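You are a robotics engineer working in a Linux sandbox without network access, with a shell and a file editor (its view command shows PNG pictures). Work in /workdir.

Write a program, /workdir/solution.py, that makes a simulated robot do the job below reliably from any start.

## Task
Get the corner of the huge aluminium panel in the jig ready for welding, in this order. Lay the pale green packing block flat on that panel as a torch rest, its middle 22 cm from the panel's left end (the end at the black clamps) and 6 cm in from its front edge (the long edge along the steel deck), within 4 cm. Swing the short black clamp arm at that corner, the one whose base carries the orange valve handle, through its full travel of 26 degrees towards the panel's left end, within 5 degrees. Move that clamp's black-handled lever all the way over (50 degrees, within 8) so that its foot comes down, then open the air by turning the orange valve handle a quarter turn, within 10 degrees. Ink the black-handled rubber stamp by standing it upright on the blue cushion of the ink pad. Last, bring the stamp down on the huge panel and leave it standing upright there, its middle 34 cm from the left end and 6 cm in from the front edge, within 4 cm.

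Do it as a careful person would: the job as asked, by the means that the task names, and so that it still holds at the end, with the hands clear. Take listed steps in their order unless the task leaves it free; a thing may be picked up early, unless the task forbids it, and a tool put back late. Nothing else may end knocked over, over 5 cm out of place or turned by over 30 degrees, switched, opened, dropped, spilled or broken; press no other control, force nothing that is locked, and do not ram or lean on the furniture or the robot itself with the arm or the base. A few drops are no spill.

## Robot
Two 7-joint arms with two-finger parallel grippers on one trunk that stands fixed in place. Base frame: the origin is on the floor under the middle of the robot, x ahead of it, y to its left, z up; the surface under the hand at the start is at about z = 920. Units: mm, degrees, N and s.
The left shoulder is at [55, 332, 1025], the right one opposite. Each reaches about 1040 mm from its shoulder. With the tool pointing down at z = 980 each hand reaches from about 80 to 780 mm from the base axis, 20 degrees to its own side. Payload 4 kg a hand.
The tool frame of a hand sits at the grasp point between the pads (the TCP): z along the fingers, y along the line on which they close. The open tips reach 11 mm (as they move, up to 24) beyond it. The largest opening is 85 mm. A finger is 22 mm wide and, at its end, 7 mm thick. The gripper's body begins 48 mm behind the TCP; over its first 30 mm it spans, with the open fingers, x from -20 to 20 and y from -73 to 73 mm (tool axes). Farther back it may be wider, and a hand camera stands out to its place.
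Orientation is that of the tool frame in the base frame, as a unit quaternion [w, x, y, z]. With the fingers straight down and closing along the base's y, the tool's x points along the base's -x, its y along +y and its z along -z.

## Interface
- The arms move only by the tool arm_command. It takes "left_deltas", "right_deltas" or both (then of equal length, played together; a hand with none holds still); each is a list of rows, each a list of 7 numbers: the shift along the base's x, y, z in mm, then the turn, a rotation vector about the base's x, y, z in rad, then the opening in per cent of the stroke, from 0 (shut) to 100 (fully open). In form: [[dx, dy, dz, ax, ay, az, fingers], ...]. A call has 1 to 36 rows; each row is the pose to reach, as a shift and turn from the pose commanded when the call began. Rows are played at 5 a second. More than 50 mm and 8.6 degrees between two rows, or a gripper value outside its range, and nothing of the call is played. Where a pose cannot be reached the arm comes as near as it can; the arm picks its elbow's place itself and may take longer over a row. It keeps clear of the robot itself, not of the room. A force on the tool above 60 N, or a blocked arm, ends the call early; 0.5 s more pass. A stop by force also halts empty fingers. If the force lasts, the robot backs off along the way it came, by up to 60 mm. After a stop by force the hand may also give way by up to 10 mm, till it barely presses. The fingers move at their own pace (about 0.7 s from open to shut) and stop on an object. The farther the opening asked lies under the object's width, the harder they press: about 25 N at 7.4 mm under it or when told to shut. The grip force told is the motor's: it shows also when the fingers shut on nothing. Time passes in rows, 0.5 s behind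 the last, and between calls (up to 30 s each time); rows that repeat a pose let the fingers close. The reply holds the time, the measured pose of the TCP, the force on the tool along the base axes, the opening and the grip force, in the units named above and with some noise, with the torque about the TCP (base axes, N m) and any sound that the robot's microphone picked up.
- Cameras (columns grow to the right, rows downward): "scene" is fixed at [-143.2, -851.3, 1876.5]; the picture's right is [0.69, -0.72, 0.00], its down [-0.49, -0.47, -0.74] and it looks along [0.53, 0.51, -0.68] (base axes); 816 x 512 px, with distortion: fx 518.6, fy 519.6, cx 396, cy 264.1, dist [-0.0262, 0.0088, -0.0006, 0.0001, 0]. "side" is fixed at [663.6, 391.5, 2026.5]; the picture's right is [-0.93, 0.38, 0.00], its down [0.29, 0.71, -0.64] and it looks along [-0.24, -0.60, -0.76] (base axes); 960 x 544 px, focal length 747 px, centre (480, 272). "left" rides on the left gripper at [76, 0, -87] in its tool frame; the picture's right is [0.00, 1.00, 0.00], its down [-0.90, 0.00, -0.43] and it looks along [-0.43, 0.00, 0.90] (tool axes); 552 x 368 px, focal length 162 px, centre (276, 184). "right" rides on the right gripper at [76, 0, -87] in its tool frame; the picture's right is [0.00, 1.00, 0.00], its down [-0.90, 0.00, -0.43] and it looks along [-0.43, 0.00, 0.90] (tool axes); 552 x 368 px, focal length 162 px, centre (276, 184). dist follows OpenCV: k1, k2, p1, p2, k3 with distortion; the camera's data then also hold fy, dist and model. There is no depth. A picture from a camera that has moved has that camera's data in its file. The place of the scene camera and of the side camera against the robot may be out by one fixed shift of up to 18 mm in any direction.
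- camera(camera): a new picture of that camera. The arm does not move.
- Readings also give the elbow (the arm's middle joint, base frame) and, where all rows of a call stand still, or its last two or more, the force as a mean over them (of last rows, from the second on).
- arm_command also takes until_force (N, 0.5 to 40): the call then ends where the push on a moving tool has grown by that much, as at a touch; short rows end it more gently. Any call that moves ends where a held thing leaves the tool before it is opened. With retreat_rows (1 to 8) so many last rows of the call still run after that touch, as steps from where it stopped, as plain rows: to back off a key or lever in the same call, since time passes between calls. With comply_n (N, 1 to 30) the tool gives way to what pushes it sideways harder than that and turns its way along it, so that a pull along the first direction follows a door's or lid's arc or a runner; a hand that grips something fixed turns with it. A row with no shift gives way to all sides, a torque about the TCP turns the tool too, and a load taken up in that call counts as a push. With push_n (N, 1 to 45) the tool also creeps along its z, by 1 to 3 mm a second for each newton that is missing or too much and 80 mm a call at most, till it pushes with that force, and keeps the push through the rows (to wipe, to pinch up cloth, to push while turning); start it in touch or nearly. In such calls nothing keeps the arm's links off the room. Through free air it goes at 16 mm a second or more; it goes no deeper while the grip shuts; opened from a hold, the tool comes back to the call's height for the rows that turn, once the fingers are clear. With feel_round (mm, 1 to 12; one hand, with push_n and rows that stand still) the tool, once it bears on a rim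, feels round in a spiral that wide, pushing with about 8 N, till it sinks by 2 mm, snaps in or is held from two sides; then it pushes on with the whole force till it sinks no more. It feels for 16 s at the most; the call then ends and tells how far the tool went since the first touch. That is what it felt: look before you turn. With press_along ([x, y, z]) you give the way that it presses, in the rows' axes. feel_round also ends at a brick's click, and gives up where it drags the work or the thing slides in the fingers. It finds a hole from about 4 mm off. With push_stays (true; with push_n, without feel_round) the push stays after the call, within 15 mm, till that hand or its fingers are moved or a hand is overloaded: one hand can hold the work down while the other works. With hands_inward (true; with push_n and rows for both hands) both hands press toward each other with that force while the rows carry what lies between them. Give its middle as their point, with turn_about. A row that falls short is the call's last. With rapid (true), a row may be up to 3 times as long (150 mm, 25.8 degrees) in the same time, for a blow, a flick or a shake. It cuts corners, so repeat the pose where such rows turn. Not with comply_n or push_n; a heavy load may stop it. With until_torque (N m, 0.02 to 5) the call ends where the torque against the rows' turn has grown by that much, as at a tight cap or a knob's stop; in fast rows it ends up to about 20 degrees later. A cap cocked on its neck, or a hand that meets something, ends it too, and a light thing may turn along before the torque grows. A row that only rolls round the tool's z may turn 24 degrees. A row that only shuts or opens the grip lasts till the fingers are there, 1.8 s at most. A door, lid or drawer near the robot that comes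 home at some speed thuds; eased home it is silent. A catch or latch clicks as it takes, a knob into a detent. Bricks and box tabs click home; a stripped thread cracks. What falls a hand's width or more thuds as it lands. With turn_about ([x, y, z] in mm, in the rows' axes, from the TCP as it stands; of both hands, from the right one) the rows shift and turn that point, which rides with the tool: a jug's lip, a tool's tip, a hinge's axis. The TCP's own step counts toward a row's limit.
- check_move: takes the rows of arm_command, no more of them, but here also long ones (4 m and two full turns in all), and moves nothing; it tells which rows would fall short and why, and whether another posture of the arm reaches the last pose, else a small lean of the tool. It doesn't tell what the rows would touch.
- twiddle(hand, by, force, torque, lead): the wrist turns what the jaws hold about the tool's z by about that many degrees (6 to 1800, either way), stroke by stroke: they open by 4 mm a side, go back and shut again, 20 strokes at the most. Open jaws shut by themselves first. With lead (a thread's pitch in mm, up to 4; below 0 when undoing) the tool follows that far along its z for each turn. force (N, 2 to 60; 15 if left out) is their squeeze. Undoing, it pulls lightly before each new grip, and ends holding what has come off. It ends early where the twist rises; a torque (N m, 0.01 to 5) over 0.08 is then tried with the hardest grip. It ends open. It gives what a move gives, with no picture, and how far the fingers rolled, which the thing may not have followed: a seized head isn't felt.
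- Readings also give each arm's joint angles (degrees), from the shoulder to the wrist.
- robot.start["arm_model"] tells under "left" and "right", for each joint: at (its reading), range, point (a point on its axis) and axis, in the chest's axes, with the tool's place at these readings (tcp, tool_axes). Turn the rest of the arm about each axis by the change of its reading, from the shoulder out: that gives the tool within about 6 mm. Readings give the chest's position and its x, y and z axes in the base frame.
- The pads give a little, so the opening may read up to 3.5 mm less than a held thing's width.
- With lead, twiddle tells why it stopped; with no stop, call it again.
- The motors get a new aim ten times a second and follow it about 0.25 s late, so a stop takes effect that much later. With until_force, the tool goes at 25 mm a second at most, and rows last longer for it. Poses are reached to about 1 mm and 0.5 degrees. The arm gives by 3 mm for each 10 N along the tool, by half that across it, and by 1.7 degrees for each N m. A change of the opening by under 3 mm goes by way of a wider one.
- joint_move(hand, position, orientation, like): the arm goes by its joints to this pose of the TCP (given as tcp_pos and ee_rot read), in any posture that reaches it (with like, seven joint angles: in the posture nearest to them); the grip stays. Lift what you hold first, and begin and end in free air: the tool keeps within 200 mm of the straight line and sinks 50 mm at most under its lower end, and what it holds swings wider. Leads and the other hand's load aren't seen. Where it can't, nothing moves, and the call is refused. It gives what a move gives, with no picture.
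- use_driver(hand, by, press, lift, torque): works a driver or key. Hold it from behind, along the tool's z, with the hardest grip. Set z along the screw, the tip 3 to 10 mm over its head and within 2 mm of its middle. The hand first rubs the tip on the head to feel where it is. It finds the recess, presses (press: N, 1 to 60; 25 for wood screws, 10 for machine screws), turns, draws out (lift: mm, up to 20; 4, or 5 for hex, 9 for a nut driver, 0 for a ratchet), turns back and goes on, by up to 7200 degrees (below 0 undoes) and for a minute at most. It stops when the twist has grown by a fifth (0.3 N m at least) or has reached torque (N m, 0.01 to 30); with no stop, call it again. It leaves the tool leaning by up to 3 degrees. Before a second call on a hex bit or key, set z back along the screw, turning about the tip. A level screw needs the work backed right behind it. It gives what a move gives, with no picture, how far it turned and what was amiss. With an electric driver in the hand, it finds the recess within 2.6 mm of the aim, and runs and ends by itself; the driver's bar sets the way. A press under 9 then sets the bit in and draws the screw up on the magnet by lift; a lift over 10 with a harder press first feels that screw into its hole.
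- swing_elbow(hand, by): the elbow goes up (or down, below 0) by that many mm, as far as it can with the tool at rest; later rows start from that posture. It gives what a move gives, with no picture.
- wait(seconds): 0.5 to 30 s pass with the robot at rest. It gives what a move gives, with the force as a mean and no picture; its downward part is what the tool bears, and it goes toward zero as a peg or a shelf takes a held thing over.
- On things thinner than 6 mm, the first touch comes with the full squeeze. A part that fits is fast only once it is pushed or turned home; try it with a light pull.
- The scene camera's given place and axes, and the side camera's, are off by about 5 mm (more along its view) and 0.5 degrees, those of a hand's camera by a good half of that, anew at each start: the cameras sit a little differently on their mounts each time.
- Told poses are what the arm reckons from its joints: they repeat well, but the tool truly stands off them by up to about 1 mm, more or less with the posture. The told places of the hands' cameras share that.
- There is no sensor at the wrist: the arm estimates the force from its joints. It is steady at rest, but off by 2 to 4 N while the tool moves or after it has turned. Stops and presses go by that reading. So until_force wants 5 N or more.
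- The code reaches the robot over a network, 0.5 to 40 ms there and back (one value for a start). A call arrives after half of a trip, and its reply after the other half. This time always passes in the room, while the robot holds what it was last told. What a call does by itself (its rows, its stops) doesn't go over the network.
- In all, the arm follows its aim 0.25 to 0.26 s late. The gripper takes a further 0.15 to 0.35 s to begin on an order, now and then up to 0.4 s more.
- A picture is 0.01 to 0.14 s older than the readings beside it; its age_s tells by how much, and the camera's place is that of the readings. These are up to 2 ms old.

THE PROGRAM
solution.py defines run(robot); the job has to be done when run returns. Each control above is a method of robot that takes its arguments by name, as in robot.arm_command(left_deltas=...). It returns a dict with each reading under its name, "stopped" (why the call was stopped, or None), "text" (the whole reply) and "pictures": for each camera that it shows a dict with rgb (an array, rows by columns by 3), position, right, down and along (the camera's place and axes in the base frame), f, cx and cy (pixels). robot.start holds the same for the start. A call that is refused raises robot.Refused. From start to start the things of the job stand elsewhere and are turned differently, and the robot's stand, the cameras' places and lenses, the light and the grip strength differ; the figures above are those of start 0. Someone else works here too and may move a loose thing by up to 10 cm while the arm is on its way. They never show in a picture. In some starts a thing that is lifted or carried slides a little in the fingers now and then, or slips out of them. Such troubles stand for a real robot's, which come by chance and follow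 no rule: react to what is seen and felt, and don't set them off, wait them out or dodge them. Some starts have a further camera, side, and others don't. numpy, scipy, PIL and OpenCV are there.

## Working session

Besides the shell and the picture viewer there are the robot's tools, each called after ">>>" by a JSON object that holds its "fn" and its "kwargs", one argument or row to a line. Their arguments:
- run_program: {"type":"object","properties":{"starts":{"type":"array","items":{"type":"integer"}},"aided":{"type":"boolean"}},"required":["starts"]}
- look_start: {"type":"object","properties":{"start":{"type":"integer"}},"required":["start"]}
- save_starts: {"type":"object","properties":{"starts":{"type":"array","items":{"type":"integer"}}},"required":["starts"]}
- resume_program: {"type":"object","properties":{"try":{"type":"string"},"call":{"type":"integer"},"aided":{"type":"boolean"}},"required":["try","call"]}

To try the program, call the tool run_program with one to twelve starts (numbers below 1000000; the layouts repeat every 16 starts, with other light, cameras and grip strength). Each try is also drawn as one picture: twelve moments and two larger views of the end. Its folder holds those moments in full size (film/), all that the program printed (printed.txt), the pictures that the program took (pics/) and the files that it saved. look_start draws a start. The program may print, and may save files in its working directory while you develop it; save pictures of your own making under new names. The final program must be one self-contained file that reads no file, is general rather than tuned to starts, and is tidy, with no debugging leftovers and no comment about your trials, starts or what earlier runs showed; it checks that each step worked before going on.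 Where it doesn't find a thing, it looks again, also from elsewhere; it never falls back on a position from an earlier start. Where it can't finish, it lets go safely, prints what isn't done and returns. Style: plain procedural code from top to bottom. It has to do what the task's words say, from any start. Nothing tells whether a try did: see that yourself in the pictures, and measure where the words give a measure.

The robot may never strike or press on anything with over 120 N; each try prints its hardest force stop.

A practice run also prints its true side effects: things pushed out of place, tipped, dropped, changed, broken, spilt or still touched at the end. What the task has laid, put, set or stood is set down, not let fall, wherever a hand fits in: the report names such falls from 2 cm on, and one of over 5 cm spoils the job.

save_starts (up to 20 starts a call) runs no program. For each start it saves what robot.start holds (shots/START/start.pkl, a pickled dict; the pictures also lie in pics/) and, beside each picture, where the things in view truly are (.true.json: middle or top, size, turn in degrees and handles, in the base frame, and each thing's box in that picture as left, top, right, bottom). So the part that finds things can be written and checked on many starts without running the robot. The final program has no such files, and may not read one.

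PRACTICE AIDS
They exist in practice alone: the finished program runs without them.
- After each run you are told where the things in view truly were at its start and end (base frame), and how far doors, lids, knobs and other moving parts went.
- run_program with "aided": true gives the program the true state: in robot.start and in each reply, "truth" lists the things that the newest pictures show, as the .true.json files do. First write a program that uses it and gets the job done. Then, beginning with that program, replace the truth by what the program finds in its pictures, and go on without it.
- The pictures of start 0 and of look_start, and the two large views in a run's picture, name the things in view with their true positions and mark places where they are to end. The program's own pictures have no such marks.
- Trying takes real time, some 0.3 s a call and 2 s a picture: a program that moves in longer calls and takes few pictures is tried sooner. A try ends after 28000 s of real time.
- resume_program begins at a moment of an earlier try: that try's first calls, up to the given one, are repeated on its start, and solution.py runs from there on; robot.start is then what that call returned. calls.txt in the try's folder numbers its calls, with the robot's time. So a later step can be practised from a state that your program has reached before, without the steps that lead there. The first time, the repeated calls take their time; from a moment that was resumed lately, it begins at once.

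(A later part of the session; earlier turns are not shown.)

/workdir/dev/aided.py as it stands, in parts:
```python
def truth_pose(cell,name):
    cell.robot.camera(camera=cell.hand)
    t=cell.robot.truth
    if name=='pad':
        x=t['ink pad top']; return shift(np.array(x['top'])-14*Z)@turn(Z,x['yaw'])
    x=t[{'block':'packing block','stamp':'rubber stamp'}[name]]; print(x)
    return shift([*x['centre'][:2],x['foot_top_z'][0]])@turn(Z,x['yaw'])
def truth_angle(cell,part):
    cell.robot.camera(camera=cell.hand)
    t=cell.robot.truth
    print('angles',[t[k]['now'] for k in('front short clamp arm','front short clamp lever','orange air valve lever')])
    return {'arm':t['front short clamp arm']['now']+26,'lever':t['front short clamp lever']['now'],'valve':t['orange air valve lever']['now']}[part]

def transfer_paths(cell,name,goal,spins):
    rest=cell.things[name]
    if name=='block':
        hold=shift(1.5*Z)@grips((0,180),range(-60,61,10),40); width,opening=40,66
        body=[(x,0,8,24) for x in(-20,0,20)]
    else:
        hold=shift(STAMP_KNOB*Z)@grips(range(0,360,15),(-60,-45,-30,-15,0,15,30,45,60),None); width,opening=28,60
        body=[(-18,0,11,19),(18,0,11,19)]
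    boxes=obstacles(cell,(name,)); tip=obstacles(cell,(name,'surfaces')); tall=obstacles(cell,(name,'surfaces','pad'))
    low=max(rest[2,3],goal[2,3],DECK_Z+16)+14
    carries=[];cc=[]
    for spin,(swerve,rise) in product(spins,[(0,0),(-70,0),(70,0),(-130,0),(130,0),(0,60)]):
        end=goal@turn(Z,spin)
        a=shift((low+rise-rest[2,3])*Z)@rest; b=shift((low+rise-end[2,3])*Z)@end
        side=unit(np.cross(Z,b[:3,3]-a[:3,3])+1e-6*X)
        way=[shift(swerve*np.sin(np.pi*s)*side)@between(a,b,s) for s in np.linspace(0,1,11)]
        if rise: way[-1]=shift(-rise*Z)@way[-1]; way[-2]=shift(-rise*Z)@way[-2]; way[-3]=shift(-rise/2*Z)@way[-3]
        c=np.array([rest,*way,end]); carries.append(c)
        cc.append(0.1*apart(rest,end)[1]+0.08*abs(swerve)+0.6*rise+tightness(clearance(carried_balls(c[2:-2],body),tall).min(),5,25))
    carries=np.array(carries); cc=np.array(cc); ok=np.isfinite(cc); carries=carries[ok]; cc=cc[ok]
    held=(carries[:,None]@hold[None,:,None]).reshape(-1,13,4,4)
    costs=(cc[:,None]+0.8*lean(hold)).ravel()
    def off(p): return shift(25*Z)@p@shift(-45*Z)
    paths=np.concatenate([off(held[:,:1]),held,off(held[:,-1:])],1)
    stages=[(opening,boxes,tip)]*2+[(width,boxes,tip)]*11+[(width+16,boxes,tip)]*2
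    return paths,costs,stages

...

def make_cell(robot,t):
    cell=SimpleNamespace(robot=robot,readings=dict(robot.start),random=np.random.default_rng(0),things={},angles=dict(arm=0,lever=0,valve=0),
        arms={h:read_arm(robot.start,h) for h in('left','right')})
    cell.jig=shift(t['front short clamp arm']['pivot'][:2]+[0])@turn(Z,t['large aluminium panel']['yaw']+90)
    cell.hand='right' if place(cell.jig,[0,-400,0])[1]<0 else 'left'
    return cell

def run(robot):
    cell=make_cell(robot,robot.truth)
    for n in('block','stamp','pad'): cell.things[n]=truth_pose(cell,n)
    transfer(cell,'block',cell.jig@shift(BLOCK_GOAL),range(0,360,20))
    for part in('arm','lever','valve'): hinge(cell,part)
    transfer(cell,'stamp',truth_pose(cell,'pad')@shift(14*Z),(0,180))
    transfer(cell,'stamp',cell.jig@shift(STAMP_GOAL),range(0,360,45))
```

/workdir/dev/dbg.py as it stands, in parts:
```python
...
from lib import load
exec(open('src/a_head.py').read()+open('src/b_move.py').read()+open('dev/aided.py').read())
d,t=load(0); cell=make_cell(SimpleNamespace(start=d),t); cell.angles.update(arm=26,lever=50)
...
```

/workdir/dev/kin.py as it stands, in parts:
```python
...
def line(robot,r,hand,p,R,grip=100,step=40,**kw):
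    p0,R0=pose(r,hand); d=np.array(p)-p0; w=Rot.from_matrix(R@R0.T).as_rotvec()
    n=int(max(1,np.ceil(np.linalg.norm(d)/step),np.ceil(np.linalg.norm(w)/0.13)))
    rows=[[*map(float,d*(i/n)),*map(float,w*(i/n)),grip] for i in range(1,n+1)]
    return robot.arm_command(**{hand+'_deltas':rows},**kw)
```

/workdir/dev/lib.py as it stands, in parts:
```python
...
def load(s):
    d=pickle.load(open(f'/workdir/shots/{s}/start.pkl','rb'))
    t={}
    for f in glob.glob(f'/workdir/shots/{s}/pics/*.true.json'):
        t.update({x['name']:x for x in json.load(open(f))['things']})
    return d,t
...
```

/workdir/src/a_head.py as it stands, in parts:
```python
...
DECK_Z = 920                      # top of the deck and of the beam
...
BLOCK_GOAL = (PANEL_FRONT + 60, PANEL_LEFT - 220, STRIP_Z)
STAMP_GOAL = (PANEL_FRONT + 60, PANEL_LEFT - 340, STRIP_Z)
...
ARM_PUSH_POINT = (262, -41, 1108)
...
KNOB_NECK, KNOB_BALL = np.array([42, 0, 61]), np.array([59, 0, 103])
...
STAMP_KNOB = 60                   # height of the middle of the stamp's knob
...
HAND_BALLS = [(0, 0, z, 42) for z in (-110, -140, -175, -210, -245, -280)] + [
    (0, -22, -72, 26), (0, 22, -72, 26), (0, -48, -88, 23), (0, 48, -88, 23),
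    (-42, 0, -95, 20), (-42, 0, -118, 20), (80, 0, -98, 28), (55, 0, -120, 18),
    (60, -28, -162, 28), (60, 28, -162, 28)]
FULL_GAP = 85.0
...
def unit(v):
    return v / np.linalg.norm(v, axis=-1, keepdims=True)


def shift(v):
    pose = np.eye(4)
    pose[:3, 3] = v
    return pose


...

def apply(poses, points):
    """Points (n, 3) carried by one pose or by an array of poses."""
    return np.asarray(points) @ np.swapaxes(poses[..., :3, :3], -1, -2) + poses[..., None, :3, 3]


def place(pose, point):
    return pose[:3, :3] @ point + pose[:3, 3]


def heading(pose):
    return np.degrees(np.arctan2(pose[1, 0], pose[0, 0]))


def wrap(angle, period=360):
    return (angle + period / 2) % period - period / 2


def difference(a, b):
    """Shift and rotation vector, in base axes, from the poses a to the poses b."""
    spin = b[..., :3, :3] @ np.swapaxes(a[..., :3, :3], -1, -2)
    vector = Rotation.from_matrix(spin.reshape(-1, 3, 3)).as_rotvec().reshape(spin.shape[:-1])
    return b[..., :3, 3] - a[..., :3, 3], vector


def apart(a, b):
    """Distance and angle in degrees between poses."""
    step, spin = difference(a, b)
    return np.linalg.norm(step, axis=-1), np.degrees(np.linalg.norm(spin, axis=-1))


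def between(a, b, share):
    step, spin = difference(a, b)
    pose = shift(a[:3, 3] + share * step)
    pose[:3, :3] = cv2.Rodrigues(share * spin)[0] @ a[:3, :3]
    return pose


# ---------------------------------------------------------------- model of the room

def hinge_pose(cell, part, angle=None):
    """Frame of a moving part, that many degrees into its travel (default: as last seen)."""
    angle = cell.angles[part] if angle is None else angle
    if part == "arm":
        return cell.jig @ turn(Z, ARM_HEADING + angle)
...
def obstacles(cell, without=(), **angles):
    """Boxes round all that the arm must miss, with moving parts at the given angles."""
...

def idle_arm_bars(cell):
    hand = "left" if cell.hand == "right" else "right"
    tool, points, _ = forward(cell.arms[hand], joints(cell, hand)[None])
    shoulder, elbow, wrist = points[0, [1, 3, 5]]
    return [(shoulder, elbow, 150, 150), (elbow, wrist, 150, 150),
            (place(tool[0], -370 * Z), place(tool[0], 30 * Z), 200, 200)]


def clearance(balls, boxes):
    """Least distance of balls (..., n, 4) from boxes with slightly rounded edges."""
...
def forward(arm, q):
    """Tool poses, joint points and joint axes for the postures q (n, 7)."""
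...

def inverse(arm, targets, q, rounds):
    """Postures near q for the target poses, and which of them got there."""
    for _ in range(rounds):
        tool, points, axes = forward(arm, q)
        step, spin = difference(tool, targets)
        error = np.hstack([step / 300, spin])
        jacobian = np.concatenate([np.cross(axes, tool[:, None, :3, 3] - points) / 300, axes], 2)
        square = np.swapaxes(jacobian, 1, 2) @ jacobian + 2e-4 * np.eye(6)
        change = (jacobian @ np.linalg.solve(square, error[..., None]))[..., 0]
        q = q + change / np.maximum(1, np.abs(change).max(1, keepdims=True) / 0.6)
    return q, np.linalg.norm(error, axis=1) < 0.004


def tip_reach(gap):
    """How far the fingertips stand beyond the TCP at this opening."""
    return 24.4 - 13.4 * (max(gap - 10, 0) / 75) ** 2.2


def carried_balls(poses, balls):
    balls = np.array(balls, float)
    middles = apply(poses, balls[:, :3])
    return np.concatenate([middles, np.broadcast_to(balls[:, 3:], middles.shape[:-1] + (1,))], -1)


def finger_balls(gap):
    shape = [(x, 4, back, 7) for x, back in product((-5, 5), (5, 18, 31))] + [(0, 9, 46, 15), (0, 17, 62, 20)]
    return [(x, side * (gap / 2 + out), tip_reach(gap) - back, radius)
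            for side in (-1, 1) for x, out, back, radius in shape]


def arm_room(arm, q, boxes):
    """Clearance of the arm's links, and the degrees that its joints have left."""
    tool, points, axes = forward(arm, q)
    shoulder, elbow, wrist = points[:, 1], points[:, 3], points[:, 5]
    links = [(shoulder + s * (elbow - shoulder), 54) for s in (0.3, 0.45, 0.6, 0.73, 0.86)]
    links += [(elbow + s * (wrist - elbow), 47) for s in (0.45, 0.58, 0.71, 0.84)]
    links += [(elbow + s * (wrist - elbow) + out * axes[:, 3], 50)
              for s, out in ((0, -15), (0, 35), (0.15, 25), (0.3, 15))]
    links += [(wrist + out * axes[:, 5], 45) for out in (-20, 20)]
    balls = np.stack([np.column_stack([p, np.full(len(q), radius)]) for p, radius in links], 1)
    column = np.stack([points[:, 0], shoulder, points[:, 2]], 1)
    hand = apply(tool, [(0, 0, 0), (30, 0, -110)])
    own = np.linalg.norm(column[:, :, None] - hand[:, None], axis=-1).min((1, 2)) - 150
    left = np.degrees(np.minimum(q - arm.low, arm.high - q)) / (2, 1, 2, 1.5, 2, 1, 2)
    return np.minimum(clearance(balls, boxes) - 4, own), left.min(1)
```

```bash
cd /workdir && grep -n -v "^angles\|camera\|^{" runs/005_start0/printed.txt | cut -c1-220 | grep -v "arm_c" ; python3 -c "
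import pickle,numpy as np
d=pickle.load(open('shots/0/start.pkl','rb'))
np.set_printoptions(suppress=True,precision=2)
for k,v in d['arm_model']['right'].items(): print(k,v)
print(d['text'][:1500])
"
```

```text
8:plan block 1077 54.499999999999986 49.999999999999986 [ 38. -27. 117. 123. -30.  57. 119.]
9:   # 5 joint dq4  t 3.1 p [346.3, -460.4, 1057.6] F [1.5, 0.5, 2.9] T [-0.01, 0.25, 0.24] gap 85.2 0.0 q [59, -20, 92, 107, -8, 72, 141] cpu 0.6
10:   # 6 joint dq1  t 5.0 p [270.5, -583.5, 998.4] F [-0.3, 1.0, 2.6] T [-0.07, 0.2, 0.17] gap 85.2 0.0 q [38, -27, 118, 122, -30, 57, 119] 
33:plan arm 214 0.0 [[ 0.44  0.76  0.48]
34: [-0.24 -0.41  0.88]
35: [ 0.87 -0.5  -0.  ]] [104. -64. 116.  84. -40.  66.  82.]
36:   # 22 joint dq4  t 27.3 p [554.4, -461.0, 1017.9] F [0.1, -1.0, 0.0] T [0.01, 0.16, 0.0] gap 56.4 0.1 q [110, -63, 110, 68, 0, 84, 94] 
37:   # 23 joint dq4  t 29.9 p [611.1, -431.2, 1108.3] F [-0.2, -1.9, 0.9] T [-0.41, 0.1, 0.13] gap 56.4 0.0 q [103, -66, 112, 84, -35, 64, 79] 
74:plan lever 321 10.388493735613794 [[ 0.35  0.93  0.14]
75: [-0.27 -0.04  0.96]
76: [ 0.9  -0.37  0.24]] [131. -72. 103.  54. -36.  79.  69.]
77:   # 49 joint dq3  t 54.6 p [686.7, -306.3, 1251.7] F [0.1, 1.7, 1.4] T [-0.17, -0.14, -0.23] gap 0.0 20.5 q [130, -72, 100, 53, -33, 78, 67] 
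114:plan valve 51 22.03246422242984 [[ 0.09  0.87  0.49]
115: [ 0.98 -0.   -0.17]
116: [-0.15  0.5  -0.85]] [120.  -8.  47.  97.  37.  90.  14.]
117:   # 75 joint dq17  t 85.2 p [704.2, -337.8, 1331.1] F [-1.4, -0.7, 0.4] T [-0.12, 0.01, -0.29] gap 49.6 0.1 q [126, -57, 113, 57, -52, 71, 35] 
118:   # 76 joint dq20  t 87.1 p [414.5, -124.6, 1405.8] F [1.1, -0.6, -2.4] T [0.37, 0.18, 0.03] gap 49.6 0.1 q [119, -33, 93, 72, -45, 86, 44] 
119:   # 77 joint dq3  t 89.7 p [158.8, -47.9, 1276.2] F [1.1, 0.0, -0.6] T [0.11, 0.28, -0.01] gap 49.6 0.1 q [118, -24, 52, 86, -16, 88, 35] 
120:   # 78 joint dq7  t 93.0 p [332.3, -124.4, 1169.1] F [-0.1, 1.6, -2.5] T [-0.02, 0.05, -0.08] gap 49.6 0.2 q [112, -6, 41, 97, 36, 88, 15] 
160:plan stamp 1354 2.6999999999999993 0.0 [112. -33. 113.  80.  30.  86.  89.]
161:   # 106 joint dq1  t 128.5 p [342.2, -267.5, 1355.3] F [-0.5, 0.7, 0.6] T [-0.25, 0.11, -0.26] gap 42.4 0.2 q [110, -64, 16, 91, 40, 83, 98] cpu 0.6
162:   # 107 joint dq14  t 131.0 p [542.1, -315.8, 1305.5] F [-0.4, 0.1, 2.7] T [-0.29, 0.28, 0.01] gap 42.4 0.0 q [108, -54, 56, 74, 27, 74, 96] 
163:   # 108 joint dq0  t 132.8 p [687.8, -470.2, 1203.4] F [-1.6, -0.4, 2.6] T [0.08, 0.06, 0.09] gap 42.4 0.1 q [118, -56, 77, 56, 42, 76, 76] 
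164:   # 109 joint dq4  t 135.1 p [469.9, -543.6, 1055.9] F [0.0, 1.4, 1.0] T [-0.13, 0.07, 0.06] gap 42.4 0.0 q [110, -34, 109, 79, 32, 88, 86] 
189:plan stamp 3929 13.399999999999999 15.000000000000018 [ 98. -48. 118.  50.  28.  93.  66.]
190:   # 126 joint dq1  t 154.7 p [433.5, -782.0, 1068.8] F [-1.2, -1.3, -2.4] T [0.16, -0.13, 0.05] gap 43.6 0.2 q [98, -48, 117, 49, 28, 93, 65] cpu 0.8
at [80.79, -7.42, 74.19, 92.96, 7.09, 89.1, 173.21]
range [[-175.0, 175.0], [-126.0, 126.0], [-175.0, 175.0], [2.0, 145.0], [-175.0, 175.0], [-117.0, 117.0], [-175.0, 175.0]]
point [[60.0, -330.0, -128.4], [65.3, -330.9, 0.0], [67.3, -358.7, 208.6], [62.2, -379.2, 418.0], [268.3, -348.1, 415.5], [373.5, -335.3, 413.8], [373.4, -335.0, 246.3]]
axis [[0.0, 0.0, 1.0], [-0.9871, 0.1601, 0.0], [0.0207, 0.1275, -0.9916], [-0.1163, 0.9854, 0.1243], [-0.9927, -0.1192, 0.0161], [-0.1192, 0.9929, 0.001], [0.0005, -0.0009, 1.0]]
slides [False, False, False, False, False, False, False]
tcp [373.3, -334.9, 104.3]
tool_axes [[-1.0, -0.001, 0.0005], [-0.001, 1.0, 0.0009], [-0.0005, 0.0009, -1.0]]
clock: 0.0
left_tcp_pos: [373.4, 335.5, 1129.3]
left_ee_rot: [0.0, 0.0, 1.0, 0.0]
left_wrist_force: [0.0, 0.0, 0.0]
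left_ft_torque: [0.0, 0.0, 0.0]
left_finger_gap: 85.2
left_gripper_force: 0.0
left_joint angles: [-68.5, 28.3, -104.4, 89.9, 27.6, 96.9, 145.8]
left_elbow: [118.9, 515.9, 1397.8]
right_tcp_pos: [373.4, -334.9, 1129.1]
right_ee_rot: [0.0, -0.001, 1.0, 0.001]
right_wrist_force: [0.0, 0.0, 0.0]
right_ft_torque: [0.0, 0.0, 0.0]
right_finger_gap: 85.2
right_gripper_force: 0.1
right_joint angles: [80.8, -7.4, 74.2, 93.0, 7.1, 89.1, 173.2]
right_elbow: [62.0, -379.0, 1442.9]
chest position: [0.0, -0.0, 1024.8]
chest axes: [[1.0, 0.0, 0.0], [0.0, 1.0, 0.0], [0.0, 0.0, 1.0]]
```

```bash
cd /workdir && mkdir -p old && cp src/*.py dev/aided.py old/ && python3 - <<'EOF'
import re
s=open('src/a_head.py').read()
a=s.index('def shift(v):'); b=s.index('def apply(')
s=s[:a]+'''def shift(steps):
    poses = np.tile(np.eye(4), np.shape(steps)[:-1] + (1, 1))
    poses[..., :3, 3] = steps
    return poses


def spin(vectors):
    poses = shift(np.zeros(np.shape(vectors)))
    matrices = Rotation.from_rotvec(np.reshape(vectors, (-1, 3))).as_matrix()
    poses[..., :3, :3] = matrices.reshape(np.shape(vectors) + (3,))
    return poses


def turn(axis, degrees):
    return spin(np.multiply.outer(np.radians(degrees), axis))


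'''+s[b:]
a=s.index('def difference('); b=s.index('# ---------------------------------------------------------------- model of the room')
s=s[:a]+'''def difference(a, b):
    """Shift and rotation vector, in base axes, from the poses a to the poses b."""
    matrices = b[..., :3, :3] @ np.swapaxes(a[..., :3, :3], -1, -2)
    vectors = Rotation.from_matrix(matrices.reshape(-1, 3, 3)).as_rotvec()
    return b[..., :3, 3] - a[..., :3, 3], vectors.reshape(matrices.shape[:-1])


def moved(poses, steps, vectors):
    """Poses after a shift and a rotation, both in base axes."""
    origins = poses[..., :3, 3]
    return shift(origins + steps) @ spin(vectors) @ shift(-origins) @ poses


def between(a, b, shares):
    steps, vectors = difference(a, b)
    shares = np.asarray(shares)[..., None]
    return moved(a, shares * steps, shares * vectors)


def apart(a, b, radius=230):
    """Length of the way between poses; a turn counts as the arc that it makes at that radius."""
    steps, vectors = difference(a, b)
    return np.hypot(np.linalg.norm(steps, axis=-1), radius * np.linalg.norm(vectors, axis=-1))


'''+s[b:]
s=s.replace('''        step, spin = difference(tool, targets)
        error = np.hstack([step / 300, spin])''','''        steps, vectors = difference(tool, targets)
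        error = np.hstack([steps / 300, vectors])''')
s=s.replace('''def inverse(arm, targets, q, rounds):
    """Postures near q for the target poses, and which of them got there."""
    for _ in range(rounds):''','''def inverse(arm, targets, q):
    """Postures that the arm takes from q for target poses close by, and which of them got there."""
    for _ in range(3):''').replace("np.linalg.norm(error, axis=1) < 0.004","np.linalg.norm(error, axis=1) < 0.005")
a=s.index('def arm_room(')
s=s[:a]+'''def hand_room(poses, stage):
    """Clearance of the hand and of the fingers, as (..., 2)."""
    return np.stack([clearance(carried_balls(poses, HAND_BALLS), stage.boxes),
                     clearance(carried_balls(poses, finger_balls(stage.gap)), stage.finger_boxes) + 3], -1)


def arm_room(arm, q, stage):
    """Clearance of the arm's links, and on a like scale the travel left to its joints, as (n, 2)."""
    tool, points, axes = forward(arm, q)
    shoulder, elbow, wrist = points[:, 1], points[:, 3], points[:, 5]
    links = [(shoulder + s * (elbow - shoulder), 54) for s in (0.3, 0.45, 0.6, 0.73, 0.86)]
    links += [(elbow + s * (wrist - elbow), 47) for s in (0.45, 0.58, 0.71, 0.84)]
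    links += [(elbow + s * (wrist - elbow) + out * axes[:, 3], 50)
              for s, out in ((0, -15), (0, 35), (0.15, 25), (0.3, 15))]
    links += [(wrist + out * axes[:, 5], 45) for out in (-20, 20)]
    balls = np.stack([np.column_stack([p, np.full(len(q), radius)]) for p, radius in links], 1)
    hand = apply(tool, [(0, 0, 0), (30, 0, -110)])
    own = np.linalg.norm(points[:, :3, None] - hand[:, None], axis=-1).min((1, 2)) - 150
    left = np.degrees(np.minimum(q - arm.low, arm.high - q)) * (0.7, 1.5, 0.7, 1, 0.7, 1.5, 0.7)
    return np.column_stack([0.6 * np.minimum(clearance(balls, stage.boxes), own), left.min(1)])


'''
s=s.replace('''def idle_arm_bars(cell):''','''def stage_of(cell, gap, held=(), touched=(), **angles):
    """The opening at some point of a motion, and what the hand and the fingers must miss there."""
    return SimpleNamespace(gap=gap, boxes=obstacles(cell, held, **angles),
                           finger_boxes=obstacles(cell, held + touched, **angles))


def idle_arm_bars(cell):''')
open('src/a_head.py','w').write(s)
EOF
cat > src/b_move.py <<'EOF'
# ---------------------------------------------------------------- planning

def grips(rolls, pitches, tip_gap=None):
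    """Tool poses that come down a frame's z onto its origin, rolled about z and pitched about
    the closing line. With tip_gap the fingertips' lowest edge is at the origin, else the pads."""
    roll, pitch = np.transpose(list(product(rolls, pitches)))
    contact = 6 * Z if tip_gap is None else tip_reach(tip_gap) * Z - np.outer(11 * np.sign(pitch), X)
    return turn(Z, roll) @ turn(Y, 180 + pitch) @ shift(-contact)


def lean(poses):
    """Degrees by which tool poses lean from pointing straight down."""
    return np.degrees(np.arccos(np.clip(-poses[..., 2, 2], -1, 1)))


def tightness(rooms):
    """Cost of having only so much room: none with plenty, endless below the least."""
    lack = np.maximum(PLENTY_OF_ROOM - rooms, 0) / (PLENTY_OF_ROOM - LEAST_ROOM)
    return np.where(lack > 1, np.inf, 30 * lack ** 2).sum(-1)


def random_routes(cell, goals):
    """For each goal pose a smooth way there from the tool, bowed at random; some roll the long way."""
    here, count = tool_pose(cell), len(goals)
    s = np.linspace(0, 1, 25)[1:]
    bows = np.column_stack([3 * s * (1 - s) ** 2, 3 * s ** 2 * (1 - s)])
    size = np.minimum(apart(here, goals) / 250, 1) * cell.random.uniform(-0.1, 1, count).clip(0)
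    steps = cell.random.normal((0, 0, 200), 220, (count, 2, 3)) * size[:, None, None]
    vectors = cell.random.normal(0, 0.3, (count, 2, 3)) * size[:, None, None]
    rolls = cell.random.choice((0, 0, 0, 360, -360), count)
    return moved(between(here, goals[:, None], s), bows @ steps, bows @ vectors) @ turn(Z, np.outer(rolls, s))


def choose_motion(cell, paths, costs, stages):
    """Picks, from the tool paths (n, k, 4, 4) with their k stages, the best that the arm can get
    to and follow. Returns the route to its start, the postures on the route and the path, or None."""
    arm, now, here = cell.arms[cell.hand], joints(cell), tool_pose(cell)
    wrists = apply(paths @ np.linalg.inv(arm.tool), arm.points[[5]])
    span = np.linalg.norm(arm.points[[3, 5]] - arm.points[[1, 3]], axis=1).sum()
    costs = np.where(np.linalg.norm(wrists - arm.points[1], axis=-1).max((1, 2)) < span, costs, np.inf)
    for k, stage in enumerate(stages):
        usable = np.isfinite(costs)
        costs[usable] += tightness(hand_room(paths[usable, k], stage))

    air = stage_of(cell, finger_gap(cell))
    room_now = np.concatenate([hand_room(here, air), arm_room(arm, now[None], air)[0]])
    best, best_cost = None, np.inf
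    for attempt in range(30):
        order = np.argsort(costs)[:np.sum(costs + 3 < best_cost)]
        if not len(order) or (best and attempt >= 3 + (best_cost - costs.min()) / 20):
            break
        index = order[((len(order) + 1) ** cell.random.random(300)).astype(int) - 1]
        routes = random_routes(cell, paths[index, 0])
        # A route keeps extra room, except where it leaves a tight place or enters one.
        leaving = 0.15 * apart(here, routes)[..., None] + np.minimum(room_now - LEAST_ROOM - 2, 0)
        extra = np.minimum(leaving, np.minimum(0.15 * apart(routes, routes[:, -1:]), 12)[..., None])
        total = costs[index] + 0.02 * apart(routes[:, :-1], routes[:, 1:]).sum(1)
        total += tightness(hand_room(routes, air) - extra[..., :2]).max(1)
        poses = np.concatenate([routes, paths[index]], 1)
        extra = np.pad(extra, ((0, 0), (0, len(stages)), (0, 0)))
        q = np.tile(now, (len(index), poses.shape[1] + 1, 1))
        worst = np.zeros(len(index))
        for k, stage in enumerate([air] * routes.shape[1] + stages):
            live = np.flatnonzero(total + worst < best_cost)
            if not len(live):
                break
            q[live, k + 1], reached = inverse(arm, poses[live, k], q[live, k])
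            rooms = arm_room(arm, q[live, k + 1], stage) - extra[live, k, 2:]
            worst[live] = np.maximum(worst[live], np.where(reached, 3 * tightness(rooms), np.inf))
        i = np.argmin(total + worst)
        if total[i] + worst[i] < best_cost:
            best, best_cost = (routes[i], q[i, 1:], paths[index[i]]), total[i] + worst[i]
            cell.debug = (attempt, round(costs.min()), round(costs[index[i]]), round(total[i]), round(worst[i]))
    return best


# ---------------------------------------------------------------- moving

def joints(cell, hand=None):
    return np.radians(cell.readings[f"{hand or cell.hand}_joint angles"])


def finger_gap(cell):
    return cell.readings[f"{cell.hand}_finger_gap"]


def tool_force(cell):
    return np.array(cell.readings[f"{cell.hand}_wrist_force"])


def tool_pose(cell):
    pose = shift(cell.readings[f"{cell.hand}_tcp_pos"])
    pose[:3, :3] = Rotation.from_quat(np.roll(cell.readings[f"{cell.hand}_ee_rot"], -1)).as_matrix()
    return pose


def play(cell, poses, gap, **options):
    """Plays tool poses as rows. Returns why the robot stopped early, or None."""
    for first in range(0, len(poses), 36):
        steps, vectors = difference(tool_pose(cell), np.array(poses[first:first + 36]))
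        rows = np.column_stack([steps, vectors, np.full(len(steps), min(100, 100 * gap / FULL_GAP))])
        cell.readings.update(cell.robot.arm_command(**{f"{cell.hand}_deltas": rows.tolist()}, **options))
        if cell.readings["stopped"]:
            break
    return cell.readings["stopped"]


def glide(cell, path, gap, speed=100, **options):
    """Moves the tool through the poses of path at about that many mm a second, easing in and out."""
    path = np.array([tool_pose(cell), *path])
    marks = np.concatenate([[0], np.cumsum(apart(path[:-1], path[1:]) + 1e-6)])
    shares = np.linspace(0, 1, int(marks[-1] / speed * 5) + 3)[1:]
    shares -= 0.4 * np.sin(2 * np.pi * shares) / (2 * np.pi)
    spots = np.interp(shares * marks[-1], marks, np.arange(len(path)))
    legs = np.minimum(spots.astype(int), len(path) - 2)
    return play(cell, between(path[legs], path[legs + 1], spots - legs), gap, **options)


def set_fingers(cell, gap):
    play(cell, [tool_pose(cell)] * 5, gap)


def reach(cell, paths, costs, stages):
    """Takes the empty hand to the start of the best of these paths. Returns that path, or None."""
    for _ in range(6):
        motion = choose_motion(cell, paths, costs, stages)
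        if motion is None:
            return None
        route, postures, path = motion
        for part in np.array_split(np.arange(len(route)), 3):
            stopped = glide(cell, route[part], max(finger_gap(cell), 0), 120)
            print("dev", np.degrees(joints(cell) - postures[part[-1]]).round(), cell.debug)
            if stopped or np.abs(joints(cell) - postures[part[-1]]).max() > 0.2:
                break
        else:
            return path
    return None


EOF
sed -i 's/^SAFE_FORCE = 25.*/LEAST_ROOM, PLENTY_OF_ROOM = 5, 25/' src/a_head.py
python3 - <<'EOF'
s=open('/workdir/dev/aided.py').read()
a=s.index('def transfer_paths'); b=s.index('def make_cell')
s=s[:a]+'''def carries_of(cell,name,rest,goal,spins):
    body={'block':[(x,0,8,24) for x in(-20,0,20)],'stamp':[(-18,0,11,19),(18,0,11,19)]}[name]
    tall=obstacles(cell,(name,'surfaces','pad'))
    low=max(goal[2,3],DECK_Z+16)+14
    carries=[];cc=[]
    s=np.linspace(0,1,11)
    for sp,swerve in product(spins,[0,-70,70,-130,130]):
        end=goal@turn(Z,sp)
        a=shift((low-rest[2,3])*Z)@rest; b=shift((low-end[2,3])*Z)@end
        side=unit(np.cross(Z,b[:3,3]-a[:3,3])+1e-6*X)
        way=shift(np.outer(swerve*np.sin(np.pi*s),side))@between(a,b,s)
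        c=np.array([rest,*way,end]); carries.append(c)
        cc.append(0.1*abs(wrap(heading(rest)-heading(end)))+0.08*abs(swerve)+tightness(clearance(carried_balls(c[2:-2],body),tall)))
    carries=np.array(carries); cc=np.array(cc); ok=np.isfinite(cc)
    return carries[ok],cc[ok]

def transfer_paths(cell,name,goal,spins):
    rest=cell.things[name]
    if name=='block':
        hold=shift(1.5*Z)@grips((0,180),range(-60,61,10),40); width,opening=40,66
    else:
        hold=shift(STAMP_KNOB*Z)@grips(range(0,360,15),(-60,-45,-30,-15,0,15,30,45,60),None); width,opening=28,60
    carries,cc=carries_of(cell,name,rest,goal,spins)
    held=(carries[:,None]@hold[None,:,None]).reshape(-1,13,4,4)
    costs=(cc[:,None]+0.8*lean(hold)).ravel()
    def off(p): return shift(25*Z)@p@shift(-45*Z)
    paths=np.concatenate([off(held[:,:1]),held,off(held[:,-1:])],1)
    st=[stage_of(cell,g,(name,),('surfaces',)) for g in(opening,width,width+16)]
    return paths,costs,[st[0]]*2+[st[1]]*11+[st[2]]*2

def transfer(cell,name,goalf,spins):
    for attempt in range(8):
        goal=goalf()
        cell.things[name]=truth_pose(cell,name)
        paths,costs,stages=transfer_paths(cell,name,goal,spins)
        p=reach(cell,paths,costs,stages); print('plan',name,lean(p[0]))
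        if apart(truth_pose(cell,name),cell.things[name],30)>4: print('moved1'); continue
        glide(cell,[p[0],between(p[0],p[1],0.4)],stages[0].gap)
        if apart(truth_pose(cell,name),cell.things[name],30)>4: print('moved2'); glide(cell,[p[0]],stages[0].gap); continue
        glide(cell,[p[1]],stages[0].gap,until_force=12)
        if apart(truth_pose(cell,name),cell.things[name],30)>4: print('moved3'); glide(cell,[p[0]],stages[0].gap); continue
        set_fingers(cell,0); truth_pose(cell,name)
        s=glide(cell,[p[2]],0,50); truth_pose(cell,name)
        s=s or glide(cell,p[3:-2],0); truth_pose(cell,name)
        if s or finger_gap(cell)<8:
            print('SLIP'); cell.robot.wait(seconds=1); truth_pose(cell,name)
            set_fingers(cell,60); glide(cell,[shift(70*Z)@tool_pose(cell)],60); continue
        if apart(goalf(),goal,30)>4: print('GOALMOVED')
        glide(cell,[shift(-6*Z)@p[-2]],0,12,until_force=6); truth_pose(cell,name)
        set_fingers(cell,stages[-1].gap)
        glide(cell,[p[-1]],stages[-1].gap,70)
        cell.things[name]=truth_pose(cell,name)
        return

def hinge_paths(cell,part):
    if part=='arm':
        hold=shift(ARM_PUSH_POINT)@turn(X,90)@grips(range(0,360,15),range(-60,61,10),0); opening=width=0; travel_=26; over=2
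        costs=0.3*lean(turn(X,-90)@hold)
    elif part=='lever':
        hold=shift(KNOB_BALL)@turn(Y,22)@grips(range(0,360,15),range(-120,121,15)); opening,width=50,24; travel_=50; over=4
        costs=0.1*lean(hold)
    else:
        hold=np.concatenate([shift(45*X)@turn(X,-b)@grips((0,180),range(-30,31,10))@shift(-6*Z) for b in (-10,0,10,20,30)]); opening,width=42,19; travel_=90; over=4
        costs=0.7*lean(hold)
    angles=np.linspace(cell.angles[part],travel_+over,9)
    held=hinge_pose(cell,part,angles)[None]@hold[:,None]
    back=shift(-55*Z)
    paths=np.concatenate([held[:,:1]@back,held,held[:,-1:]@back],1)
    an=np.minimum([angles[0],*angles,angles[-1]],travel_+over); gaps=[opening]*2+[width]*7+[opening]*2
    return paths,costs,[stage_of(cell,g,(),(part,),**{part:a}) for g,a in zip(gaps,an)]

def hinge(cell,part):
    paths,costs,stages=hinge_paths(cell,part)
    op=stages[0].gap
    set_fingers(cell,op)
    p=reach(cell,paths,costs,stages); print('plan',part,p[0,:3,:3].round(2).tolist())
    truth_angle(cell,part)
    glide(cell,[p[1]],op,until_force=12); truth_angle(cell,part)
    set_fingers(cell,0)
    for k in range(2,10):
        s=glide(cell,[p[k]],0,25,until_force=20)
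        if s and k>7: break
    set_fingers(cell,op)
    glide(cell,[tool_pose(cell)@shift(-55*Z)],op,60); cell.angles[part]=truth_angle(cell,part); cell.robot.camera(camera='scene')

def view_paths(cell,spot,distance):
    poses=np.concatenate([shift(spot)@grips(range(0,360,15),range(-30,31,15))@shift((-76,0,87-d)) for d in(distance,distance+50)])
    return poses[:,None],0.5*lean(poses)+0.1*np.linalg.norm(poses[:,:3,3]-spot,axis=1),[stage_of(cell,85)]

def view(cell,spot,distance):
    reach(cell,*view_paths(cell,place(cell.jig,spot),distance))
    cell.robot.camera(camera=cell.hand); cell.robot.camera(camera='scene')

'''+s[b:]
a=s.index('def run(')
s=s[:a]+'''def run(robot):
    cell=make_cell(robot,robot.truth)
    view(cell,(-74,60,1112),280)
    view(cell,(-30,-440,920),320)
    for n in('block','stamp','pad'): cell.things[n]=truth_pose(cell,n)
    transfer(cell,'block',lambda:cell.jig@shift(BLOCK_GOAL),range(0,360,20))
    for part in('arm','lever','valve'): hinge(cell,part)
    view(cell,(-30,-440,920),320)
    transfer(cell,'stamp',lambda:truth_pose(cell,'pad')@shift(14*Z),(0,180))
    transfer(cell,'stamp',lambda:cell.jig@shift(STAMP_GOAL),range(0,360,45))
    view(cell,(285,-280,943),260)
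'''
open('/workdir/dev/aided.py','w').write(s)
EOF
cat > dev/off1.py <<'EOF'
import sys,time; sys.path.insert(0,'/workdir/dev')
from lib import load
exec(open('src/a_head.py').read()+open('src/b_move.py').read()+open('dev/aided.py').read())
np.set_printoptions(suppress=True,linewidth=200)
for s in map(int,sys.argv[1:]):
    d,t=load(s); cell=make_cell(SimpleNamespace(start=d),t)
    for n,k in(('block','packing block'),('stamp','rubber stamp')): cell.things[n]=shift([*t[k]['centre'][:2],920])@turn(Z,t[k]['yaw'])
    x=t['ink pad']; cell.things['pad']=shift([*x['top'][:2],920])@turn(Z,x['yaw']) if 'top' in x else shift([*x['centre'][:2],920])@turn(Z,x['yaw'])@shift(-36*Y)
    print('==',s,cell.jig[:2,3],np.degrees(joints(cell)).round())
    def do(lbl,f):
        t0=time.time(); paths,costs,stages=f(); t1=time.time(); ch=choose_motion(cell,paths,costs,stages); t2=time.time()
        if ch is None: print(lbl,'NONE',len(paths),round(t2-t0,1)); return
        r,q,p=ch; arm=cell.arms[cell.hand]
        rm=[[*hand_room(x,st),*arm_room(arm,qq[None],st)[0]] for x,qq,st in zip(p,q[len(r):],stages)]
        h=cell.hand
        cell.readings[h+'_joint angles']=np.degrees(q[-1]); cell.readings[h+'_finger_gap']=stages[-1].gap
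        cell.readings[h+'_tcp_pos']=p[-1,:3,3]; cell.readings[h+'_ee_rot']=np.roll(Rotation.from_matrix(p[-1,:3,:3]).as_quat(),1)
        print('%6s'%lbl,cell.debug,'lean %.0f'%lean(p[0]),'len %.0f'%apart(r[:-1],r[1:]).sum(),'room',np.min(rm,0).round(),np.degrees(q[len(r)]).round(),'t %.1f %.1f'%(t1-t0,t2-t1))
    do('v1',lambda:view_paths(cell,place(cell.jig,(-74,60,1112)),280))
    do('v2',lambda:view_paths(cell,place(cell.jig,(-30,-440,920)),320))
    do('block',lambda:transfer_paths(cell,'block',cell.jig@shift(BLOCK_GOAL),range(0,360,20))); cell.things['block']=cell.jig@shift(BLOCK_GOAL)
    for part,a in(('arm',26),('lever',50),('valve',90)):
        do(part,lambda:hinge_paths(cell,part)); cell.angles[part]=a
    do('v2',lambda:view_paths(cell,place(cell.jig,(-30,-440,920)),320))
    do('ink',lambda:transfer_paths(cell,'stamp',cell.things['pad']@shift(14*Z),(0,180))); cell.things['stamp']=cell.things['pad']@shift(14*Z)
    do('stamp',lambda:transfer_paths(cell,'stamp',cell.jig@shift(STAMP_GOAL),range(0,360,45)))
EOF
export OMP_NUM_THREADS=1 OPENBLAS_NUM_THREADS=1; (python3 dev/off1.py 0 2 3 > /tmp/a.txt 2>&1 & python3 dev/off1.py 4 5 6 > /tmp/b.txt 2>&1; wait); cat /tmp/a.txt /tmp/b.txt
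```

```text
== 0 [ 439. -200.] [ 81.  -7.  74.  93.   7.  89. 173.]
    v1 (8, 21, 41, 84, 53) lean 30 len 648 room [116. 153.  80.  28.] [  5. -35.  -3.  88. -13.  99.  17.] t 0.0 2.0
    v2 (0, 25, 25, 36, 0) lean 0 len 541 room [244. 191. 104.  30.] [-11.  14.  50.  73. -11.  97.  43.] t 0.0 0.8
 block (3, 45, 45, 57, 5) lean 30 len 632 room [19. 21. 26. 20.] [-19.   8.  62. 118. -39.  70. -62.] t 0.1 1.5
   arm (0, 0, 9, 14, 1) lean 64 len 226 room [62. 65. 49. 23.] [-17.  25.  33.  94. -78.  87. -30.] t 0.1 1.3
 lever (0, 9, 9, 20, 0) lean 89 len 519 room [28. 31. 53. 40.] [  -8.   16.   21.  105. -105.   74.  105.] t 0.1 0.9
 valve (7, 54, 65, 92, 33) lean 22 len 830 room [15. 12. 43. 18.] [  45.   13.  -10.   73.   22.  105. -143.] t 0.1 2.3
    v2 (1, 25, 25, 34, 0) lean 0 len 436 room [244. 191. 100.  25.] [ 83. -25. 101.  74.  25. 100.   9.] t 0.0 1.0
   ink (1, 3, 3, 7, 0) lean 0 len 207 room [110.  43.  82.  25.] [113. -31. 117.  80.  28.  86. -29.] t 0.0 1.2
 stamp (1, 13, 15, 18, 1) lean 15 len 129 room [107.  45.  75.  23.] [ 93. -38. 116.  71.  34.  75.  -2.] t 0.1 2.0
== 2 [ 339. -200.] [ -59.    5.   15.   86.   -1.   89. -107.]
    v1 (9, 21, 36, 67, 64) lean 30 len 1540 room [33. 73. 10. 22.] [ 38. -19. -18.  75.  14. 100. 143.] t 0.0 2.5
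    v2 (2, 25, 33, 50, 33) lean 15 len 855 room [247. 194.  99.  35.] [ 52. -26. 107.  77.  10.  94.  88.] t 0.0 1.4
 block (1, 36, 40, 45, 9) lean 30 len 265 room [22. 23. 61. 19.] [ 95. -17. 110. 114.  38.  85.  35.] t 0.1 2.6
   arm (1, 0, 0, 7, 30) lean 90 len 349 room [57. 67. 36. 34.] [ 90. -61. 113. 100. -40.  66.  -2.] t 0.1 1.4
 lever (2, 7, 7, 17, 0) lean 75 len 455 room [42. 29. 60. 24.] [ 83. -39.  72. 103. -23.  33.  47.] t 0.1 1.6
valve NONE 70 6.2
    v2 (0, 25, 25, 37, 11) lean 0 len 574 room [225. 167.  85.  34.] [ 79.  -1. 127.  85.   1.  94. -27.] t 0.0 1.3
   ink (1, 8, 8, 11, 0) lean 0 len 145 room [109.  43.  88.  33.] [102. -23. 126.  86.  19.  81. -51.] t 0.0 1.3
 stamp (1, 1, 1, 8, 5) lean 0 len 346 room [110.  46.  52.  20.] [ 94. -29. 129.  74.  22.  87. -45.] t 0.2 2.4
== 3 [ 339. -200.] [ -55.    5.   19.   87.   -2.   89. -106.]
    v1 (9, 21, 36, 67, 65) lean 30 len 1539 room [33. 73. 10. 24.] [ 44. -19. -16.  75.  16. 100. 141.] t 0.0 2.6
    v2 (2, 25, 33, 50, 29) lean 15 len 855 room [245. 189.  97.  34.] [ 50. -29. 102.  77.  14.  95.  85.] t 0.0 1.5
 block (0, 36, 36, 48, 10) lean 30 len 601 room [22. 27. 67. 25.] [ 75. -32. 139.  86.   1.  92. -43.] t 0.2 1.7
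   arm (3, 0, 0, 7, 4) lean 90 len 330 room [67. 67. 42. 36.] [ 88. -70. 101. 100. -27.  59. -14.] t 0.1 1.3
 lever (2, 7, 7, 17, 0) lean 75 len 455 room [42. 29. 64. 26.] [ 88. -46.  66. 103.  -0.  30.  28.] t 0.1 1.4
valve NONE 70 5.5
    v2 (0, 25, 25, 36, 1) lean 0 len 571 room [213. 155.  86.  33.] [ 85.  -4. 128.  83.   3.  94. -47.] t 0.0 1.1
   ink (1, 7, 7, 14, 0) lean 0 len 318 room [110.  43.  91.  25.] [ 91. -23. 111.  91.  22.  81. -15.] t 0.1 1.7
 stamp (3, 2, 2, 2, 5) lean 0 len 0 room [110.  46.  51.  20.] [ 94. -36. 138.  60.  23.  92. -55.] t 0.1 2.1
== 4 [ 339. -150.] [ -96.    5.  -26.   87.    2.   89. -110.]
v1 NONE 240 7.1
    v2 (3, 25, 25, 30, 0) lean 0 len 252 room [210. 155. 104.  31.] [ -67.   14.  -43.   74.    9.   96. -124.] t 0.0 1.2
 block (2, 43, 43, 48, 18) lean 30 len 268 room [22. 26. 76. 16.] [-113.    1.  -24.  121.  -32.   66.  -67.] t 0.1 2.1
   arm (2, 0, 0, 5, 0) lean 90 len 269 room [38. 67. 41. 38.] [-86.  63. -72. 105. -40.  56. -48.] t 0.1 1.4
 lever (1, 7, 10, 15, 0) lean 104 len 223 room [39. 25. 70. 25.] [-57.  60. -69.  82. -54.  71. -93.] t 0.1 1.5
valve NONE 70 6.0
    v2 (2, 25, 25, 62, 1) lean 0 len 1276 room [244. 213.  99.  24.] [-111.   26.  -86.   76.   26.  101.   76.] t 0.0 1.9
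   ink (1, 6, 6, 10, 0) lean 0 len 188 room [110.  43.  80.  25.] [-85.  24. -75.  93.  23.  81.  42.] t 0.0 2.1
 stamp (1, 2, 2, 5, 10) lean 0 len 115 room [110.  46.  79.  18.] [-89.  43. -77.  68.  42.  97.  93.] t 0.1 2.4
== 5 [ 389. -200.] [ -97.    5.  -27.   87.    2.   89. -110.]
v1 NONE 240 7.6
    v2 (2, 25, 25, 32, 0) lean 0 len 353 room [211. 158. 102.  28.] [-66.  19. -46.  68.  14.  98. -97.] t 0.0 1.1
 block (2, 90, 108, 114, 2) lean 30 len 265 room [13. 13. 73. 29.] [-85.  41. -55.  79.  12.  98. -46.] t 0.1 1.8
   arm (3, 0, 0, 5, 0) lean 90 len 269 room [44. 67. 49. 41.] [-82.  69. -74.  90. -30.  60. -58.] t 0.1 1.2
 lever (1, 7, 8, 20, 0) lean 79 len 619 room [42. 25. 66. 25.] [ -67.   63. -108.   81.   11.   47.   30.] t 0.1 1.4
valve NONE 70 6.7
    v2 (1, 25, 25, 37, 0) lean 0 len 612 room [210. 155. 103.  29.] [-73.  18. -53.  71.  14.  97. -82.] t 0.0 1.1
   ink (0, 1, 1, 3, 0) lean 0 len 112 room [110.  43.  98.  49.] [-70.  21. -50.  86.  16.  80. -95.] t 0.1 0.8
 stamp (0, 13, 13, 14, 0) lean 15 len 59 room [107.  45.  80.  29.] [-99.  33. -45.  69.   9.  92. -69.] t 0.1 1.1
== 6 [ 339. -200.] [ -44.    5.   31.   87.   -2.   89. -105.]
    v1 (4, 21, 36, 48, 40) lean 30 len 569 room [71. 61. 27. 16.] [ -33.  -32.  -20.   78.  -32.  106. -152.] t 0.0 1.9
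    v2 (5, 25, 25, 43, 39) lean 0 len 523 room [211. 154.  86.  34.] [-19.   3.  27.  83.  -2.  94. -44.] t 0.0 1.8
 block (2, 82, 108, 112, 3) lean 30 len 214 room [ 6. 26. 26. 28.] [-38.  25.  27.  92. -12.  96.   1.] t 0.1 2.1
   arm (2, 0, 9, 15, 0) lean 64 len 264 room [62. 65. 46. 31.] [-32.  15.  22. 107. -68.  87. -23.] t 0.1 1.4
 lever (1, 7, 7, 18, 0) lean 75 len 539 room [42. 29. 37. 25.] [-28.   3.   3. 102. -78.  73.  85.] t 0.1 1.4
valve NONE 70 6.9
    v2 (2, 25, 25, 38, 2) lean 0 len 640 room [210. 159.  78.  33.] [-20.   9.  25.  77.  -4.  95. -75.] t 0.0 1.1
   ink (0, 2, 2, 4, 0) lean 0 len 121 room [110.  43.  70.  41.] [-21.  10.  23.  94.  -4.  77. -61.] t 0.1 0.7
 stamp (0, 1, 1, 1, 1) lean 0 len 0 room [110.  46.  27.  23.] [-45.  31.  22.  61. -11.  90. -21.] t 0.1 1.1
```

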